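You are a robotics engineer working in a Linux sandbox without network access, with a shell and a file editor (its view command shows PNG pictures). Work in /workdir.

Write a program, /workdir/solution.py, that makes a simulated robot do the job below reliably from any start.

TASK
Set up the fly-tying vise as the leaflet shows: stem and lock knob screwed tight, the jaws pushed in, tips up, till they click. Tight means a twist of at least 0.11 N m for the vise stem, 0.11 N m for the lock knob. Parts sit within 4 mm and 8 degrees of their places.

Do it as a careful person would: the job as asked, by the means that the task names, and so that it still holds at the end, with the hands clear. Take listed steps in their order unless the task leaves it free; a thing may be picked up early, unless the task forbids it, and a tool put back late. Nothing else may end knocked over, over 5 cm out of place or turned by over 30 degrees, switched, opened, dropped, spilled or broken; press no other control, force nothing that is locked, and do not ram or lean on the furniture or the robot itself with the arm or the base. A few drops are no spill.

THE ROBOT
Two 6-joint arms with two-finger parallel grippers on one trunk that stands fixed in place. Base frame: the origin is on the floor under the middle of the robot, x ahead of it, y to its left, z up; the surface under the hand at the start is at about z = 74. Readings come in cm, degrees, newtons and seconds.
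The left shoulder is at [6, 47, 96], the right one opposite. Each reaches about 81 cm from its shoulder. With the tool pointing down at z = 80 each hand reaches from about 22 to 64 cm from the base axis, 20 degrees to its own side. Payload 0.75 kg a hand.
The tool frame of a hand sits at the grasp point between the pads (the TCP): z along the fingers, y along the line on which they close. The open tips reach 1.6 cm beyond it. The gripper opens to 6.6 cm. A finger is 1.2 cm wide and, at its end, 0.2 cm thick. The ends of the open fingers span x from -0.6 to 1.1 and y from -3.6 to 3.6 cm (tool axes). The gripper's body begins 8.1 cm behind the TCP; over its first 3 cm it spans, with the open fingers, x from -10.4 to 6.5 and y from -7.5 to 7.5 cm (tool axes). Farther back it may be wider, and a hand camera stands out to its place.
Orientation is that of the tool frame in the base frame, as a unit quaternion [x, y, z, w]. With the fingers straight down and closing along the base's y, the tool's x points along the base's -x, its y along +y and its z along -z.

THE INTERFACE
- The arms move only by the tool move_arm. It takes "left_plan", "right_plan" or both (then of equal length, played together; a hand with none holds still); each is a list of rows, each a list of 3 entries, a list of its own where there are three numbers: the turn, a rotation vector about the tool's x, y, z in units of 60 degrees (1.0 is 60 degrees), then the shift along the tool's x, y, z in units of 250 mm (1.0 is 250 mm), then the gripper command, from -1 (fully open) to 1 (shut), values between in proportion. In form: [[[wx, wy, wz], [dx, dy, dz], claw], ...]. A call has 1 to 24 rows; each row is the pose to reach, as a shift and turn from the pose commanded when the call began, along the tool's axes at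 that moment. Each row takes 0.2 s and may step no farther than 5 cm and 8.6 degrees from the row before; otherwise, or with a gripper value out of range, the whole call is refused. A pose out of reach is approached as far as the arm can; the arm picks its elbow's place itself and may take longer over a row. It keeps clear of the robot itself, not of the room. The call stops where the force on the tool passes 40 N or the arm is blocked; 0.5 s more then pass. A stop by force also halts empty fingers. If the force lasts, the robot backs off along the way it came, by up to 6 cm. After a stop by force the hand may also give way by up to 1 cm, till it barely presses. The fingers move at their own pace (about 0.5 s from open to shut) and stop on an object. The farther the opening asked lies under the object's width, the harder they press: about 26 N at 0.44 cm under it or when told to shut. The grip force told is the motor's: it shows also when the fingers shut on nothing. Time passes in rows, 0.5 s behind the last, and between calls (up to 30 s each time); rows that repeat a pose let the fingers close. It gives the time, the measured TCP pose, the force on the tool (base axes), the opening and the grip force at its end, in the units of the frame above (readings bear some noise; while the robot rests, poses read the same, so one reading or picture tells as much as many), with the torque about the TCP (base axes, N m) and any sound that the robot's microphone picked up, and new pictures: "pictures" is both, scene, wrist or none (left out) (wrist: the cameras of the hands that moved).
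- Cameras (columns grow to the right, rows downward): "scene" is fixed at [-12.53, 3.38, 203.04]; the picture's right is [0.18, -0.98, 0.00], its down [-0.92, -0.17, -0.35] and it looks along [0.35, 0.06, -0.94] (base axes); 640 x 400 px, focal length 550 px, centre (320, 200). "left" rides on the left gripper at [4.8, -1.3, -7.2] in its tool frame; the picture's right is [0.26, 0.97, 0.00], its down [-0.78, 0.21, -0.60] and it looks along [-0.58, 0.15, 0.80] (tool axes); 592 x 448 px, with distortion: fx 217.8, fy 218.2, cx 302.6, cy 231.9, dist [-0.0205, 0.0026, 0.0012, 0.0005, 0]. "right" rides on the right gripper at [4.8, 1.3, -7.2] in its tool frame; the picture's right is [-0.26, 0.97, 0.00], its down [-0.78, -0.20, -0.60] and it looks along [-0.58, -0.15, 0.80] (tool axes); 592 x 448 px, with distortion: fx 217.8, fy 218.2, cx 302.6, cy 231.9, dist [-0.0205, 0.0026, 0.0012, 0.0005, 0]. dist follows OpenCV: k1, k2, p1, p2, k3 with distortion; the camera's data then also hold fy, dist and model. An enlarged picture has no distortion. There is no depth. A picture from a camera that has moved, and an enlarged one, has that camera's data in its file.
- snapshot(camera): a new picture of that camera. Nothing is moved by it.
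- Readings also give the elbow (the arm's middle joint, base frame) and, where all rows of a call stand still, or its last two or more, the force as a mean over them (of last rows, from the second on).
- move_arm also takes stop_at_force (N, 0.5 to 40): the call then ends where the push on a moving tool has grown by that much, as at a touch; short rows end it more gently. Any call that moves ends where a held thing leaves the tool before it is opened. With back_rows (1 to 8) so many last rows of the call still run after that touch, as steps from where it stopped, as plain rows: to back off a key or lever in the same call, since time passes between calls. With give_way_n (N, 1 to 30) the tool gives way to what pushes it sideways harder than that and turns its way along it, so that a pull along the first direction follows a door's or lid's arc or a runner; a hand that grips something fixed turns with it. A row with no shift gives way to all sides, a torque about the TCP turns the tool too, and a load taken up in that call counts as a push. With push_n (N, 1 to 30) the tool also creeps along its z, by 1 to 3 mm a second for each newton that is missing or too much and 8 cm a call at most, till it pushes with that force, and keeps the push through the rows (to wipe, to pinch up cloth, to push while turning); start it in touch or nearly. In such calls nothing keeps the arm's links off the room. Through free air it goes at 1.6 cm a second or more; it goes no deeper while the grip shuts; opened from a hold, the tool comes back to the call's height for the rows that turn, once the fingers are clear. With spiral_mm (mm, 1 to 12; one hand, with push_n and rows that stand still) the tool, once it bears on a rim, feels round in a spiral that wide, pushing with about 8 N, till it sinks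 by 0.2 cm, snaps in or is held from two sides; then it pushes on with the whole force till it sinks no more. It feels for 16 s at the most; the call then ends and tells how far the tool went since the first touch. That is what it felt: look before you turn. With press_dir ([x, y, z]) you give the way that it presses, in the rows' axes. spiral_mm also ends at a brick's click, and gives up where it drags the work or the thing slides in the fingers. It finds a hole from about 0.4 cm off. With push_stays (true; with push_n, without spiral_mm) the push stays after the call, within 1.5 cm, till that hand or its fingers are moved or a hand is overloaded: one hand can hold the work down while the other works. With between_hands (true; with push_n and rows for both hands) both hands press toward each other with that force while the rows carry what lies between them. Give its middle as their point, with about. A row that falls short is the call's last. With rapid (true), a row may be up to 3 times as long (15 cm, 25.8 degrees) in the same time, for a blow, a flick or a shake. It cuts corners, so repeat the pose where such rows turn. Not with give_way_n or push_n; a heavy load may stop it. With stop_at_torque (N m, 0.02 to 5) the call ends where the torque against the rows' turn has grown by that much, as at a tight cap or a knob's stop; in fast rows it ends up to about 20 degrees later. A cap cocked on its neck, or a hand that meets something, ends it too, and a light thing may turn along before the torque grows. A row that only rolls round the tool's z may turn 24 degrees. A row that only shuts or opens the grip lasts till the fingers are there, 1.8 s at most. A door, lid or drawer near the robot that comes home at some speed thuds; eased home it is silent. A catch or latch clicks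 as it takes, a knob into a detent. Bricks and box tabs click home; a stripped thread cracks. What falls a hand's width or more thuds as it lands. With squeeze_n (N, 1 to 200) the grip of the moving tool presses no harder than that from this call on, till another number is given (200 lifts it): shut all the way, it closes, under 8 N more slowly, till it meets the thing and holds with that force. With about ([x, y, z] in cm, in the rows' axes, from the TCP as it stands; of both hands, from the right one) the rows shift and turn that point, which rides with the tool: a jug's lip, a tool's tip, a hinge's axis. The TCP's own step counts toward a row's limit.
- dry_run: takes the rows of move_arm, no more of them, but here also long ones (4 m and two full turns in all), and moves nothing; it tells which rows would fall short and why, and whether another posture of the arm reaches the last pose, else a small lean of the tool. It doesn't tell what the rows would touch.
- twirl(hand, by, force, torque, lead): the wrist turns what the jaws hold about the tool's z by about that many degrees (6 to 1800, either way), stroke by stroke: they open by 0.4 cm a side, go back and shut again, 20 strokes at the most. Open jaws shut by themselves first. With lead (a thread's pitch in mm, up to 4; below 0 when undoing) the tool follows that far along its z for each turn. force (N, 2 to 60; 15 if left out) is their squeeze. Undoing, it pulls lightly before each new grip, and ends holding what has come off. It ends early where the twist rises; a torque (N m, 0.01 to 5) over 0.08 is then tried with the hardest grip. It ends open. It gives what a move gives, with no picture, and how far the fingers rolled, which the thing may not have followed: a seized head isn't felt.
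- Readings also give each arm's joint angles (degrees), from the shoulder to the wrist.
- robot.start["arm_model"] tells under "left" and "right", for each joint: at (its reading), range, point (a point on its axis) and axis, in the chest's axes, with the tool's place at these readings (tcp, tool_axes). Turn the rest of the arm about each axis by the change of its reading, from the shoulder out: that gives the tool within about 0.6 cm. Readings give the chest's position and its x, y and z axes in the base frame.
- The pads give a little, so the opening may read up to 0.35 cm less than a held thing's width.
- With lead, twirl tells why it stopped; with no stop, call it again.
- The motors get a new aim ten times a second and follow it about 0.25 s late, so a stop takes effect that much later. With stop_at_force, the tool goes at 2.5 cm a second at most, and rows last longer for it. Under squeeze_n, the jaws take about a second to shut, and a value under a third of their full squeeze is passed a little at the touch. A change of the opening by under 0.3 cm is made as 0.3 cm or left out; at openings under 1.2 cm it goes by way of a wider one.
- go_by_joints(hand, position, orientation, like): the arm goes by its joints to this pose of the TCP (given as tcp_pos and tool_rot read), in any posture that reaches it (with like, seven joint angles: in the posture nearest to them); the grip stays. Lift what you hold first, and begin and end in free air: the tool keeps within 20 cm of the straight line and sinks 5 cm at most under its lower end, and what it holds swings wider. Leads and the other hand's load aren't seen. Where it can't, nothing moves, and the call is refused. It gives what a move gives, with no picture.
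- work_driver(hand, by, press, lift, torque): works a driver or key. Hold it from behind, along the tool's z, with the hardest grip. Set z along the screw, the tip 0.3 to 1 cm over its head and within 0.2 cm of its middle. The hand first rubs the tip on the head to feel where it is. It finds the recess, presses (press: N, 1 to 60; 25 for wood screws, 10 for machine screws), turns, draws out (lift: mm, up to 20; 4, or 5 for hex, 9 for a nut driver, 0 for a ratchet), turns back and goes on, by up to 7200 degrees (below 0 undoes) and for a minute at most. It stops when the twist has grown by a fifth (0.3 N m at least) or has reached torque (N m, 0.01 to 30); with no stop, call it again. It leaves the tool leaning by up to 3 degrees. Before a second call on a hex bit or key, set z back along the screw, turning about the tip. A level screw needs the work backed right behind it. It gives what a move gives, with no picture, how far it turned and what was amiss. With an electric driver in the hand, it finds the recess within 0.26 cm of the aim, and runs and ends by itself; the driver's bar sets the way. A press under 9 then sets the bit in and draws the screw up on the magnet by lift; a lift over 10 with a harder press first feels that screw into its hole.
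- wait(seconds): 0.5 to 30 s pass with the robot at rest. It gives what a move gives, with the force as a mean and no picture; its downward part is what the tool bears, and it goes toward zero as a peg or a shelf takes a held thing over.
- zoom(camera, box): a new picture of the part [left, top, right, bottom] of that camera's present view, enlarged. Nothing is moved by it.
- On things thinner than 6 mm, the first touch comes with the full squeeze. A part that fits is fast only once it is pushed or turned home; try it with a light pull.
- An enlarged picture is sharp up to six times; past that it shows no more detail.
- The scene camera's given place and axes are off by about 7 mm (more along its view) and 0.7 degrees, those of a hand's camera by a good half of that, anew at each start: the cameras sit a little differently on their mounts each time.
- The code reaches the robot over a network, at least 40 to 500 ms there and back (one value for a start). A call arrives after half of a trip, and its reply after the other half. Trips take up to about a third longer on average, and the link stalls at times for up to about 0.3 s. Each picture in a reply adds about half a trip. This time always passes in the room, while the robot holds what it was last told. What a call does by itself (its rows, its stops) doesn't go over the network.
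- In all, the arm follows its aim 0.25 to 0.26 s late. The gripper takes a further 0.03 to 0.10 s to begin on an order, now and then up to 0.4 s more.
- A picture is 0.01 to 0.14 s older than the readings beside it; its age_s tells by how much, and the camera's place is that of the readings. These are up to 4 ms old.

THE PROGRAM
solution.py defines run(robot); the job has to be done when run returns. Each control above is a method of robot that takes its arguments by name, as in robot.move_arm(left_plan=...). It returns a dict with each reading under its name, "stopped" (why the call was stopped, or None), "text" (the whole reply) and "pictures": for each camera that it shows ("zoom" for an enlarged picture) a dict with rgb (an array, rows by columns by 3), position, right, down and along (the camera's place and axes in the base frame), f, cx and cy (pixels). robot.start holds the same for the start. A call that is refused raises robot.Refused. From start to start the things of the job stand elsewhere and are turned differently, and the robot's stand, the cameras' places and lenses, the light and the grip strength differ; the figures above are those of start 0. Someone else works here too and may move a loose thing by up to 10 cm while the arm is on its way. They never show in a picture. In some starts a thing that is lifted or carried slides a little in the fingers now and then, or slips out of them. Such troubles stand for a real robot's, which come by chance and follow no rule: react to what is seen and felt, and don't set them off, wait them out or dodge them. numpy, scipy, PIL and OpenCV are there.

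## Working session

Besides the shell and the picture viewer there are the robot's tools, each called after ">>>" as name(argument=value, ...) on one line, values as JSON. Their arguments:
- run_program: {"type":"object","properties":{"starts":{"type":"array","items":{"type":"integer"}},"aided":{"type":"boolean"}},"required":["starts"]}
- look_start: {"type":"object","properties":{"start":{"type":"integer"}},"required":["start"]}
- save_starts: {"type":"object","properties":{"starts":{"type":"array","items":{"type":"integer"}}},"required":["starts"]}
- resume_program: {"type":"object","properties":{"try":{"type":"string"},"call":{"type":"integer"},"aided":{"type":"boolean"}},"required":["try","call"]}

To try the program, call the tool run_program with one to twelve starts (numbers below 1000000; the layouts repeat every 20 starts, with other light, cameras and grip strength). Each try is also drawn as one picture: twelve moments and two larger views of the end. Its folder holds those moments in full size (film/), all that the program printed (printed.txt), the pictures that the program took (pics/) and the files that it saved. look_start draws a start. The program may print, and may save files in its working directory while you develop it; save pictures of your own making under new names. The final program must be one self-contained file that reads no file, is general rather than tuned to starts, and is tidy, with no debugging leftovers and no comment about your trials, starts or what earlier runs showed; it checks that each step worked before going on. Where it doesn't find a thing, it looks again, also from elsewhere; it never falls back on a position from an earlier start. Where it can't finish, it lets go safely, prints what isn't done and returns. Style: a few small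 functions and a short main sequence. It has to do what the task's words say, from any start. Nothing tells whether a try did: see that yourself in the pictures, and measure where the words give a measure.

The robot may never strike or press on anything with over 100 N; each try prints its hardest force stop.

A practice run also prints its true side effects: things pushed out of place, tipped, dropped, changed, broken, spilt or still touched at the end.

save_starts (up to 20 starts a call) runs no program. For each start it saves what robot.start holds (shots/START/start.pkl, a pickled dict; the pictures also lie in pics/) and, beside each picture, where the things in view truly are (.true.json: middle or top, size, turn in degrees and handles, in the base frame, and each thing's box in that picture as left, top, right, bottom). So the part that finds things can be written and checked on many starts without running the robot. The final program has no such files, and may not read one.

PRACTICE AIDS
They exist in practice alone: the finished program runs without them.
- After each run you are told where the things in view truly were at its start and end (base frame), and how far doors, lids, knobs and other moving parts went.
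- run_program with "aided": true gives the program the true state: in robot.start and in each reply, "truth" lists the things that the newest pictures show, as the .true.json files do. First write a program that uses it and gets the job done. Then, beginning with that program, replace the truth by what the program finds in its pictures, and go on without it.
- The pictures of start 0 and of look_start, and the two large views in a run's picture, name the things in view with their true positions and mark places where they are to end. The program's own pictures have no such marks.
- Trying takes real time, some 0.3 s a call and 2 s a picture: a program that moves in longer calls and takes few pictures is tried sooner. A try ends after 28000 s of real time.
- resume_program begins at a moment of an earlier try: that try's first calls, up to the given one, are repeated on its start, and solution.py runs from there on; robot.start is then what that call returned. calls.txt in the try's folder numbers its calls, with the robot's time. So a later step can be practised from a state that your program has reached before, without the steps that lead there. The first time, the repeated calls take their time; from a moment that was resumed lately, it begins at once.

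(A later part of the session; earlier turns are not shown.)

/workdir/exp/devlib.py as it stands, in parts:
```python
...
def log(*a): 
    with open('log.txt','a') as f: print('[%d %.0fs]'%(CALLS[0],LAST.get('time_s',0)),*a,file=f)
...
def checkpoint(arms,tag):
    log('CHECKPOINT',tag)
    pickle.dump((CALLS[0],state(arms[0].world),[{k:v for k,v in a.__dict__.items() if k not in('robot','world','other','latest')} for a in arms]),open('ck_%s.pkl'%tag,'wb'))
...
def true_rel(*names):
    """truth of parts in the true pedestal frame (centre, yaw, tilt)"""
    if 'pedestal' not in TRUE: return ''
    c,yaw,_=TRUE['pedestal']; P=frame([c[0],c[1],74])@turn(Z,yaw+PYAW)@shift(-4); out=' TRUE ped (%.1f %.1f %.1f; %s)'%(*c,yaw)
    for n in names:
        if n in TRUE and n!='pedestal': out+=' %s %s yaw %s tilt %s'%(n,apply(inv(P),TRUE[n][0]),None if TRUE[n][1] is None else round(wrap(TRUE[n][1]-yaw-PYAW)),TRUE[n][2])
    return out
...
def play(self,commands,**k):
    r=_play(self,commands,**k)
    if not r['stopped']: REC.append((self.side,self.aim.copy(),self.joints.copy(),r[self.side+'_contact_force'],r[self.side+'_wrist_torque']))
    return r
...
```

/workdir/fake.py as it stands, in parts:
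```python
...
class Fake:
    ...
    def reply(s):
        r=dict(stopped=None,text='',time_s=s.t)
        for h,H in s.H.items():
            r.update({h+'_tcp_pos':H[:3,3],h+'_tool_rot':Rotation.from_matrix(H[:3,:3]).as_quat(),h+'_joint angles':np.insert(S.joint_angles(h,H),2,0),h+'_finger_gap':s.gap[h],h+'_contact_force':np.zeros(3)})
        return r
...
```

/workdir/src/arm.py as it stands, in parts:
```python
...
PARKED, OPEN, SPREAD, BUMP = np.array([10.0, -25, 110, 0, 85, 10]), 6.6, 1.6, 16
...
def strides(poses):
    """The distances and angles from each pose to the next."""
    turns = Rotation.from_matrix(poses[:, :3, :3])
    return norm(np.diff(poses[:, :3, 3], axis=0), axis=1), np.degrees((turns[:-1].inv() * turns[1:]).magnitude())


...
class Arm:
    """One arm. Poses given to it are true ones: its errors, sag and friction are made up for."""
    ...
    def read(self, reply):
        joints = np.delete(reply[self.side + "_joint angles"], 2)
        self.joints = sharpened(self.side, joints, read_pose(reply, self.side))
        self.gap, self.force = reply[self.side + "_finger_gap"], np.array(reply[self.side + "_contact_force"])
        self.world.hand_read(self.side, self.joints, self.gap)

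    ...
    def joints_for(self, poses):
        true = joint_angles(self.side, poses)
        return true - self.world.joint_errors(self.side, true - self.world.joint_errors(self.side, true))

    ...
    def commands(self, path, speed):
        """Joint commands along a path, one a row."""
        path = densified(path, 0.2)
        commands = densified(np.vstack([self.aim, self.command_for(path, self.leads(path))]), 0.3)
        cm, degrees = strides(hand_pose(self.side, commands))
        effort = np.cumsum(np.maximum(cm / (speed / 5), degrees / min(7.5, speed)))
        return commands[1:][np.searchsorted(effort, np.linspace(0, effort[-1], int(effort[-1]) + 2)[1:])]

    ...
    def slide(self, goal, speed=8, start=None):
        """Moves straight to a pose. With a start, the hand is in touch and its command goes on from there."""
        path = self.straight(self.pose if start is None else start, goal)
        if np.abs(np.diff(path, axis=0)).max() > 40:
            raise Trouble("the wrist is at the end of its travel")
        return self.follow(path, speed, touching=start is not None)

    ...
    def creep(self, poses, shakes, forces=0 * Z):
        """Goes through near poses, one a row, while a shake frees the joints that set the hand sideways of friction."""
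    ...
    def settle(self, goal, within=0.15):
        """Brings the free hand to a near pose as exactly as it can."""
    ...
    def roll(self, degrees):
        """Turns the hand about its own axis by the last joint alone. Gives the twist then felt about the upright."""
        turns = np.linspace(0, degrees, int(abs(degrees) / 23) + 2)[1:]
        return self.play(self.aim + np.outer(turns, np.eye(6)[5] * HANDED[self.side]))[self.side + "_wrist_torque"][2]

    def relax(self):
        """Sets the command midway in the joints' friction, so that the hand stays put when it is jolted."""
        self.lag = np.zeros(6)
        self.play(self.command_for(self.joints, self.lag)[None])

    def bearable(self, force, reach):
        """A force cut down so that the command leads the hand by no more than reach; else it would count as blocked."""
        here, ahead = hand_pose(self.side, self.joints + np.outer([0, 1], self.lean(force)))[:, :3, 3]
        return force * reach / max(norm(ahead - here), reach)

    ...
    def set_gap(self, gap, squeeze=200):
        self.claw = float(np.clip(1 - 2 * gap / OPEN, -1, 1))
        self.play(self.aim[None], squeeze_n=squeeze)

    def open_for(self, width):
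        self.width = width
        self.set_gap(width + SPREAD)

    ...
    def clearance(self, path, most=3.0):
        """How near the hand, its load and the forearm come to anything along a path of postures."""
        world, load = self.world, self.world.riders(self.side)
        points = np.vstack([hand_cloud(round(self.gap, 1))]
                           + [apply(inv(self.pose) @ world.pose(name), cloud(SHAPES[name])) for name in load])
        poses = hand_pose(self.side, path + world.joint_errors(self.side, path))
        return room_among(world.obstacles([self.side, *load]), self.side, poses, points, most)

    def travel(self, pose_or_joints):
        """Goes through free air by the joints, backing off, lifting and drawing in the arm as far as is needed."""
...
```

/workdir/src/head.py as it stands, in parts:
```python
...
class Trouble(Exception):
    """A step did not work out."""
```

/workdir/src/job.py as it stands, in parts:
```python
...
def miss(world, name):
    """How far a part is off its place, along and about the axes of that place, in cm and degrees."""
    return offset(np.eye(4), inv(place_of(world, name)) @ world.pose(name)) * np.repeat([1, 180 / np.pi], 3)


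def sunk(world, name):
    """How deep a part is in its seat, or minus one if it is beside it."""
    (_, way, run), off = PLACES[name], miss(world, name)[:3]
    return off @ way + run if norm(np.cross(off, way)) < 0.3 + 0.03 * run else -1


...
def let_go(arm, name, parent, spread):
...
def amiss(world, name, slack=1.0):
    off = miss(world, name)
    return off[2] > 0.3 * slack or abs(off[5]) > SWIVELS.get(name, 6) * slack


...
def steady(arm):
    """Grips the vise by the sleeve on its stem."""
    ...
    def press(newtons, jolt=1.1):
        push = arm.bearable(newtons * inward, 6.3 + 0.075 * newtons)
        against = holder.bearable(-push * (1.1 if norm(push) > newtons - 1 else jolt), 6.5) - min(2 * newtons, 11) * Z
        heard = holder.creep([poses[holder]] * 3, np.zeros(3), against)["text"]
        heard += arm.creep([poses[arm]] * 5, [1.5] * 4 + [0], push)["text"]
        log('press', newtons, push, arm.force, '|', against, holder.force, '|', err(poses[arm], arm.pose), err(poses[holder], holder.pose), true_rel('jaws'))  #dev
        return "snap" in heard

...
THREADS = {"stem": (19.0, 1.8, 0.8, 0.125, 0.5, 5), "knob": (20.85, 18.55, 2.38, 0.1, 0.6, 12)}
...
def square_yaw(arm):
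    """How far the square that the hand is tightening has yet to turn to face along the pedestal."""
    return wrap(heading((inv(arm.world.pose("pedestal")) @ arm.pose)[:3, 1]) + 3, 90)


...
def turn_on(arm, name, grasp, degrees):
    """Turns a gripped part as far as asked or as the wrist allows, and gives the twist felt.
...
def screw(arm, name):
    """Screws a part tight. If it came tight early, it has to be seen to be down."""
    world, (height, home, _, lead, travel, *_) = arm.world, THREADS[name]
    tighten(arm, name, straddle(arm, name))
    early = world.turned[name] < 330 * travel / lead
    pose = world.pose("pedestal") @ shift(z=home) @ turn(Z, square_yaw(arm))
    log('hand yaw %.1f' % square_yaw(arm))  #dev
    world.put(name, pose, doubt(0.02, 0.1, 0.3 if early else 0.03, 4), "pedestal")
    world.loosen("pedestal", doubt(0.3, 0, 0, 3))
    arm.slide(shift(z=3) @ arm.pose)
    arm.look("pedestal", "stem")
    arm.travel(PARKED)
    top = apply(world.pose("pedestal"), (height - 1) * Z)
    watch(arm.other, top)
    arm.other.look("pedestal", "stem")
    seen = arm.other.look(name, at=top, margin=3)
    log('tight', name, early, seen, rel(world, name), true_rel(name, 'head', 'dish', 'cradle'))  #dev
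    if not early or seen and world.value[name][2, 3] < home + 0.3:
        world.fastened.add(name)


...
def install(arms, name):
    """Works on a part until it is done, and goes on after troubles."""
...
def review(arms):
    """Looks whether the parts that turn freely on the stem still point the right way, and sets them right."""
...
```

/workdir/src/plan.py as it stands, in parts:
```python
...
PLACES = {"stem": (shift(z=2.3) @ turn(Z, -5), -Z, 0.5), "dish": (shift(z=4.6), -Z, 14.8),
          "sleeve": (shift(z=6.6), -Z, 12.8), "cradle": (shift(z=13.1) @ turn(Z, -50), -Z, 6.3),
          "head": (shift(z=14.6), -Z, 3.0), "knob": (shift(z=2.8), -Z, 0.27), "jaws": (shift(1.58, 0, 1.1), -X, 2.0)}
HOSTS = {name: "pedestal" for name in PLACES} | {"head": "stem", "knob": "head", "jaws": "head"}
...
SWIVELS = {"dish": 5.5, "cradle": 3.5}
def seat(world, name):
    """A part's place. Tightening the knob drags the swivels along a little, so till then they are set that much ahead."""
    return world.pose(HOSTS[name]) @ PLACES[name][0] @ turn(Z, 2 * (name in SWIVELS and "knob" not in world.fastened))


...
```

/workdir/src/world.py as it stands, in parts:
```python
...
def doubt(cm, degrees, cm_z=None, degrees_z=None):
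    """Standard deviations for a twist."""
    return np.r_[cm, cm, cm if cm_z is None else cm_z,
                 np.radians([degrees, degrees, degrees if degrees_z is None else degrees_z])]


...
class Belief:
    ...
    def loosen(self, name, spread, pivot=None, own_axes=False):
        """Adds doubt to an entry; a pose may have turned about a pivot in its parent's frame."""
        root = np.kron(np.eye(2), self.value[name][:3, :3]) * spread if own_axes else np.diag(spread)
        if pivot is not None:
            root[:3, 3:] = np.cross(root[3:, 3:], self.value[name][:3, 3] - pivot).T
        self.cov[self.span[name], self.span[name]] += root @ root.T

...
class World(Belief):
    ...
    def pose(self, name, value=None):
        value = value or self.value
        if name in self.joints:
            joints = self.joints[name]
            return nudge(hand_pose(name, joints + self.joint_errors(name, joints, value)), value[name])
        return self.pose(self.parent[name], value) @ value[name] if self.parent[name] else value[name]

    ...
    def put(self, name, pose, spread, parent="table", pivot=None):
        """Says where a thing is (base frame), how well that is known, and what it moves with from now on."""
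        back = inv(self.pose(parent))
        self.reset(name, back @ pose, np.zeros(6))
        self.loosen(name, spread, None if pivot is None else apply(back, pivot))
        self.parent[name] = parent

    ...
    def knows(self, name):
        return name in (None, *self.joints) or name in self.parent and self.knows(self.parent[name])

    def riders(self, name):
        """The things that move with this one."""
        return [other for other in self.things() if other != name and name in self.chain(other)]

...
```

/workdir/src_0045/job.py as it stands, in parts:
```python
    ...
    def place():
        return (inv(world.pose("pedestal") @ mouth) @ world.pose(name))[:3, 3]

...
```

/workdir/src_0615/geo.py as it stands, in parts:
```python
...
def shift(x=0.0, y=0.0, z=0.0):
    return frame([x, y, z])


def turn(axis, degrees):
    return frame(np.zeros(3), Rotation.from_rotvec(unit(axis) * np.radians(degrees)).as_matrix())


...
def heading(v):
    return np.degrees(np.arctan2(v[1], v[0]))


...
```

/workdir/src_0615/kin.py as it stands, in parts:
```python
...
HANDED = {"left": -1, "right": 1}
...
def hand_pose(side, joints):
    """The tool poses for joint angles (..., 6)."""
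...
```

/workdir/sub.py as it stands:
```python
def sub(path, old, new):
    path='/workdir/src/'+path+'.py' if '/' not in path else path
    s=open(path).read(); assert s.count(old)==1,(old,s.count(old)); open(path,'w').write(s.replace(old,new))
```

```bash
cd /workdir; cp -r src src_0730; cat > e1.py <<'E'
from sub import sub
sub('arm','''        if strides(hand_pose(self.side, np.array([self.aim, commands[0]])))[0][0] > 4.7:
''','''        if np.any(np.ravel(strides(hand_pose(self.side, np.array([self.aim, commands[0]])))) > [4.7, options.pop("turn", 8)]):
''')
sub('arm','''    def play(self, commands, **options):''','''    def play(self, commands, turn_limit=8, **options):''')
sub('arm','options.pop("turn", 8)','turn_limit')
sub('arm','''        return self.play(self.aim + np.outer(turns, np.eye(6)[5] * HANDED[self.side]))[self.side + "_wrist_torque"][2]''',
'''        return self.play(self.aim + np.outer(turns, np.eye(6)[5] * HANDED[self.side]), 24)[self.side + "_wrist_torque"][2]''')
sub('arm','''        self.read(reply)
        self.aim = np.copy(''','''        self.read(reply)
        self.world.hear(reply["text"])
        self.aim = np.copy(''')
sub('world','''    def joint_errors(self''','''    def hear(self, text):
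        """The catch of the jaws snaps as it takes, and pops if it lets go again."""
        if "heard" in text and "snap" in text:
            self.fastened.add("jaws")
        if "heard" in text and "pop" in text:
            self.fastened.discard("jaws")

    def joint_errors(self''')
sub('arm','''        room, path = max(routes, key=lambda route: route[0])
        if room < min(wanted, 0):
            raise Trouble("there is no free way for the " + self.side + " arm")
''','''        room, path = max(routes, key=lambda route: route[0])
        if room < min(wanted, 0):
            if not detour or goal is PARKED:
                raise Trouble("there is no free way for the " + self.side + " arm")
            self.travel(PARKED)
            return self.travel(goal, False)
''')
sub('arm','''    def travel(self, pose_or_joints):''','''    def travel(self, pose_or_joints, detour=True):''')
sub('job','''        arm.slide(world.pose(name) @ grasp @ shift(z=-back))
    arm.settle(''','''        if arm.clearance(arm.joints_for(world.pose(name) @ grasp)[None]) < -0.5:
            raise Trouble("there is no room for the hand at the " + name)
        arm.slide(world.pose(name) @ grasp @ shift(z=-back))
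    arm.settle(''')
sub('job','''    enough, level = min(0.6 * run, 0.45), int(way[2] == 0)
''','''    level = int(way[2] == 0)
    enough = 0.25 if level else min(0.6 * run, 0.45)
''')
sub('job','''np.minimum(newtons, 4 if level else 7)''','''newtons * (0.5 if level else 1)''')
sub('job','''        if pecks and name in THREADS and sunk(world, name) > -0.1:
            # It no longer lifts off, so the thread has caught.
''','''        if pecks and sunk(world, name) > (-0.1 if name in THREADS else enough):
            # It no longer comes away, so it has caught in its seat.
''')
sub('job','''    steady(holder)
    checkpoint(''','''    if miss(world, "jaws")[0] > run - 0.25:
        raise Trouble("the jaws do not slide in")
    steady(holder)
    checkpoint(''')
sub('job','''        against = holder.bearable(-push * (1.1 if norm(push) > newtons - 1 else jolt), 6.5) - min(2 * newtons, 11) * Z
        heard = holder.creep([poses[holder]] * 3, np.zeros(3), against)["text"]
        heard += arm.creep([poses[arm]] * 5, [1.5] * 4 + [0], push)["text"]
''','''        against = holder.bearable(-push * (1.1 if norm(push) > newtons - 1 else jolt), 6.5)
        holder.creep([poses[holder]] * 3, np.zeros(3), against - np.clip(2 * newtons, 6, 11) * Z)
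        arm.creep([poses[arm]] * 5, [1.5] * 4 + [0], push)
''')
sub('job','''        return "snap" in heard
''','')
sub('job','''        if press(newtons, jolt):
            world.fastened.add("jaws")
            break
    for newtons in [*range(newtons - 4, 0, -4), 0]:
        press(newtons)
    let_go(holder''','''        press(newtons, jolt)
        if "jaws" in world.fastened:
            break
    # The fingers open while they still push a little, so as not to draw the jaws out again.
    for newtons in range(newtons - 3, 0, -3):
        if arm.force @ inward < -4:
            press(newtons)
    arm.open_for(arm.width)
    holder.creep([poses[holder]] * 4, np.zeros(4), -6 * Z)
    let_go(holder''')
sub('job','''        twists = np.r_[twists, turn_on(arm, name, grasp, 14 if twists[-1] < 0.07 else 4) - idle]
        wanted = 0.21 if name == "stem" and square_yaw(arm) > 5 else 0.17
''','''        stride = 2.5 if again and steps < 4 else 14 if twists[-1] < 0.07 else 4
        twists = np.r_[twists, turn_on(arm, name, grasp, stride) - idle]
        behind = square_yaw(arm) if name == "stem" else heading(arm.world.value["stem"][:3, 0])
        wanted = 0.17 + 0.012 * np.clip(behind - 6, 0, 4)
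''')
sub('job','''    log('idle %.2f' % idle)  #dev
''','''    again = "jaws" in arm.world.fastened
    log('idle %.2f' % idle)  #dev
''')
sub('job','(15 - square_yaw(arm))','(18 - square_yaw(arm))')
sub('plan','turn(Z, -5)','turn(Z, -2)')
sub('plan','''turn(Z, 2 * (name in SWIVELS and "knob" not in world.fastened))''','''turn(Z, 3.5 * (name in SWIVELS and "knob" not in world.fastened))''')
sub('job','''    world.put(name, pose, doubt(0.02, 0.1, 0.3 if early else 0.03, 4), "pedestal")
''','''    world.put(name, pose, doubt(0.02, 0.1, 0.3 if early else 0.03, 4), "pedestal")
    for part in "head", "jaws":
        if world.parent.get(part) == "pedestal":
            world.put(part, seat(world, part) @ turn(Z, -4 * (part == "head")), doubt(0.03, 0.3, 0.05, 4), "pedestal")
''')
sub('job','''            to_do.remove(name)
        review(arms)
''','''            to_do.remove(name)
        # Pushing at the jaws can undo the stem; turning the knob once more brings both threads up tight.
        world.fastened.remove("knob")
        install(arms, "knob")
        review(arms)
''')
E
python3 e1.py; grep -n "def review" -A26 src/job.py | head -5; grep -h -m1 -B1 -A1 "heard" runs/044_start115/log.txt | cut -c1-200; grep -n "hear\|text" src/*.py
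```

```text
650:def review(arms):
651-    """Looks whether the parts that turn freely on the stem still point the right way, and sets them right."""
652-    world, given_up = arms[0].world, []
653-    for _ in range(5):
654-        try:
[476 732s] press 23 [ 19.96 -11.43  -0.07] [-16.5   9.2  -5.5] | [ -8.97   5.14 -10.97] [13.6 -1.6  8.5] | [ 0.27 -0.12  0.09 -0.38 -0.63 -0.57] [-0.05 -0.   -0.09 -0.22  0.16  0.09]  TRUE ped (41.3 9
[478 735s]    ! move_arm None ['heard: snap']
[478 735s] press 24 [ 20.83 -11.93  -0.07] [-16.6   7.6  -4.5] | [ -8.97   5.14 -10.97] [13.1 -1.5  7.8] | [ 0.35 -0.2   0.1  -0.65 -0.71 -0.19] [ 0.   -0.04 -0.1  -0.23  0.16  0.03]  TRUE ped (41.3 9
src/arm.py:84:        self.world.hear(reply["text"])
src/arm.py:85:        self.aim = np.copy(self.joints if reply["stopped"] or "out of reach" in reply["text"] else commands[-1])
src/head.py:4:import contextlib
src/job.py:500:    with contextlib.suppress(Trouble):
src/job.py:679:    with contextlib.suppress(Trouble):
src/job.py:692:        with contextlib.suppress(Trouble):
src/job.py:695:        with contextlib.suppress(Trouble):
src/world.py:84:    def hear(self, text):
src/world.py:86:        if "heard" in text and "snap" in text:
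src/world.py:88:        if "heard" in text and "pop" in text:
```

```bash
cd /workdir; cat > e2.py <<'E'
from sub import sub
sub('world','''        if "heard" in text and "snap" in text:
            self.fastened.add("jaws")
        if "heard" in text and "pop" in text:
            self.fastened.discard("jaws")
''','''        sounds = text.partition("heard:")[2].partition("\\n")[0]
        if sounds.rfind("snap") > sounds.rfind("pop"):
            self.fastened.add("jaws")
        elif "pop" in sounds:
            self.fastened.discard("jaws")
''')
sub('job','''    again = "jaws" in arm.world.fastened
''','')
sub('job','''        stride = 2.5 if again and steps < 4 else 14 if twists[-1] < 0.07 else 4
''','''        stride = 2.5 if steps < 3 else 14 if twists[-1] < 0.07 else 4
''')
sub('job','''    for part in "head", "jaws":
        if world.parent.get(part) == "pedestal":
            world.put(part, seat(world, part) @ turn(Z, -4 * (part == "head")), doubt(0.03, 0.3, 0.05, 4), "pedestal")
''','''    if name == "knob":
        world.value["stem"] = turn(Z, -DRAG) @ world.value["stem"]
        for part in ["head"] + ["jaws"] * ("jaws" in world.fastened):
            world.put(part, seat(world, part), doubt(0.03, 0.3, 0.05, 4), "pedestal")
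''')
sub('plan','''SWIVELS = {"dish": 5.5, "cradle": 3.5}
''','''SWIVELS = {"dish": 5.5, "cradle": 3.5}
# By how many degrees the stem, and all that is on it, is dragged along when the knob is tightened.
DRAG = 3
''')
sub('plan','''    """A part's place. Tightening the knob drags the swivels along a little, so till then they are set that much ahead."""
    return world.pose(HOSTS[name]) @ PLACES[name][0] @ turn(Z, 3.5 * (name in SWIVELS and "knob" not in world.fastened))''',
'''    """A part's place. Until the knob is tight, the swivels are set ahead of theirs by as much as it will drag them."""
    return world.pose(HOSTS[name]) @ PLACES[name][0] @ turn(Z, DRAG * (name in SWIVELS and "knob" not in world.fastened))''')
sub('job','''    to_do = list(PLACES)
    try:
        for name in PLACES:
            install(arms, name)
            to_do.remove(name)
        # Pushing at the jaws can undo the stem; turning the knob once more brings both threads up tight.
        world.fastened.remove("knob")
        install(arms, "knob")
        review(arms)
''','''    to_do = [*PLACES, "knob"]
    try:
        while to_do:
            install(arms, to_do[0])
            to_do.pop(0)
        review(arms)
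''')
sub('job','''{', '.join(to_do) or''','''{', '.join(dict.fromkeys(to_do)) or''')
sub('job','''    world.loosen("pedestal", doubt(0.3, 0, 0, 3))
    if "jaws" not in world.fastened:
''','''    world.loosen("pedestal", doubt(0.3, 0, 0, 3))
    # Pushing at the jaws can undo the stem. Turning the knob once more will bring both threads up tight.
    world.fastened.discard("knob")
    if "jaws" not in world.fastened:
''')
sub('job','''        wrong = [name for name in SWIVELS if world.knows(name) and amiss(world, name)]
''','''        wrong = [name for name in SWIVELS if world.knows(name) and amiss(world, name)] + list({"jaws"} - world.fastened)
''')
E
python3 e2.py
cat > exp/drop.py <<'E'
# practice harness: lets chosen parts fall once during their carry
DROP=set(); RNG=[None]; _follow=Arm.follow; _run0=run
def follow(self,path,speed=21,touching=False):
    load=[n for n in self.world.riders(self.side) if n in DROP]
    if load and sys._getframe(1).f_code.co_name=='travel' and sys._getframe(2).f_code.co_name=='carry':
        DROP.discard(load[0]); c=self.commands(path,speed); c=c[:1+int(RNG[0].uniform(0.05,1)*len(c))]
        for part in np.array_split(c,len(c)//24+1): self.play(part)
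        log('DROP',load[0],self.world.pose(load[0])[:3,3])
        self.set_gap(self.gap+0.7); self.play(self.aim[None]); self.set_gap(0)
        raise Trouble('dropped')
    return _follow(self,path,speed,touching)
Arm.follow=follow
def run(robot):
    RNG[0]=np.random.default_rng(int(abs(robot.start['left_tcp_pos'][0]*1e4+robot.start['right_tcp_pos'][1]*1e2)))
    DROP.update(n for n,p in CHANCE.items() if RNG[0].uniform()<p); log('WILL DROP',DROP)
    _run0(robot)
CHANCE=dict(stem=0.3,dish=0.2,sleeve=0.2,cradle=0.2,head=0.25,knob=0.25,jaws=0.25)
E
grep -h -B1 -A12 "held thing left" runs/03[4-9]*/log.txt runs/04[0-24]*/log.txt | grep -c "stop at"
for f in runs/03[4-9]*/log.txt runs/04[0-24]*/log.txt; do grep -h -B6 "! move_arm.*held thing left" $f | grep -o "grip [a-z]* \|look [a-z]* [a-z]* \|stopped in row [0-9]*" | tr '\n' ';' | sed "s|^|$f |;s/\$/\n/" | grep row; done | cut -c1-260
```

```text
19
runs/036_start0/log.txt stopped in row 4;stopped in row 4;
runs/038_start1/log.txt look left dish ;look left dish ;grip dish ;look left dish ;stopped in row 10;stopped in row 10;
runs/038_start5/log.txt look left knob ;look right knob ;look left knob ;look right knob ;stopped in row 4;stopped in row 4;
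runs/039_start48/log.txt look left jaws ;look left jaws ;grip jaws ;look left jaws ;stopped in row 1;stopped in row 1;
runs/039_start5/log.txt look left head ;stopped in row 1;stopped in row 1;look right knob ;look left head ;look left head ;stopped in row 6;stopped in row 6;look right knob ;look left head ;look left head ;stopped in row 5;stopped in row 5;look right knob ;loo
runs/041_start5/log.txt stopped in row 12;stopped in row 12;
runs/042_start44/log.txt look right sleeve ;look right sleeve ;grip sleeve ;look right sleeve ;stopped in row 5;stopped in row 5;
runs/042_start53/log.txt look right stem ;look right stem ;grip stem ;look right stem ;stopped in row 4;stopped in row 4;
runs/044_start105/log.txt look left cradle ;look left cradle ;grip cradle ;look left cradle ;stopped in row 5;stopped in row 5;look left head ;look left head ;grip head ;stopped in row 3;stopped in row 3;
runs/044_start107/log.txt look left dish ;look left dish ;grip dish ;look left dish ;stopped in row 5;stopped in row 5;
runs/044_start116/log.txt look left cradle ;look left cradle ;grip cradle ;look left cradle ;stopped in row 1;stopped in row 1;look left head ;look left head ;grip head ;look left head ;stopped in row 1;stopped in row 1;
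runs/044_start118/log.txt look right sleeve ;look right sleeve ;grip sleeve ;look right sleeve ;stopped in row 1;stopped in row 1;
runs/044_start119/log.txt look left head ;look left head ;grip head ;look left head ;stopped in row 3;stopped in row 3;look left head ;look left head ;grip head ;look left head ;stopped in row 1;stopped in row 1;
```

```bash
cd /workdir; sed -i 's/c=c\[:1+int(RNG\[0\].uniform(0.05,1)\*len(c))\]/c=c[:int(RNG[0].integers(1,10))]/' exp/drop.py; cat >> exp/drop.py <<'E'
CHANCE.update(steady=0.25,loosen=0.3)
_steady,_tighten=steady,tighten
def steady(arm):
    if 'steady' in DROP: DROP.discard('steady'); raise Trouble('harness steady')
    _steady(arm)
def tighten(arm,name,grasp):
    if 'loosen' in DROP and 'jaws' in arm.world.fastened:
        DROP.discard('loosen'); arm.relax(); arm.set_gap(0); arm.roll(-25); arm.open_for(arm.width); log('LOOSENED',true_rel('stem','knob','jaws'))
    _tighten(arm,name,grasp)
E
sed -i "s/true_rel(name, 'head', 'dish', 'cradle'))/true_rel(*dict.fromkeys([name, 'stem', 'jaws', 'dish', 'cradle'])))/" src/job.py; python3 build.py dev exp/drop.py 2700; python3 -c "import solution"
```

```text
(no output)
```

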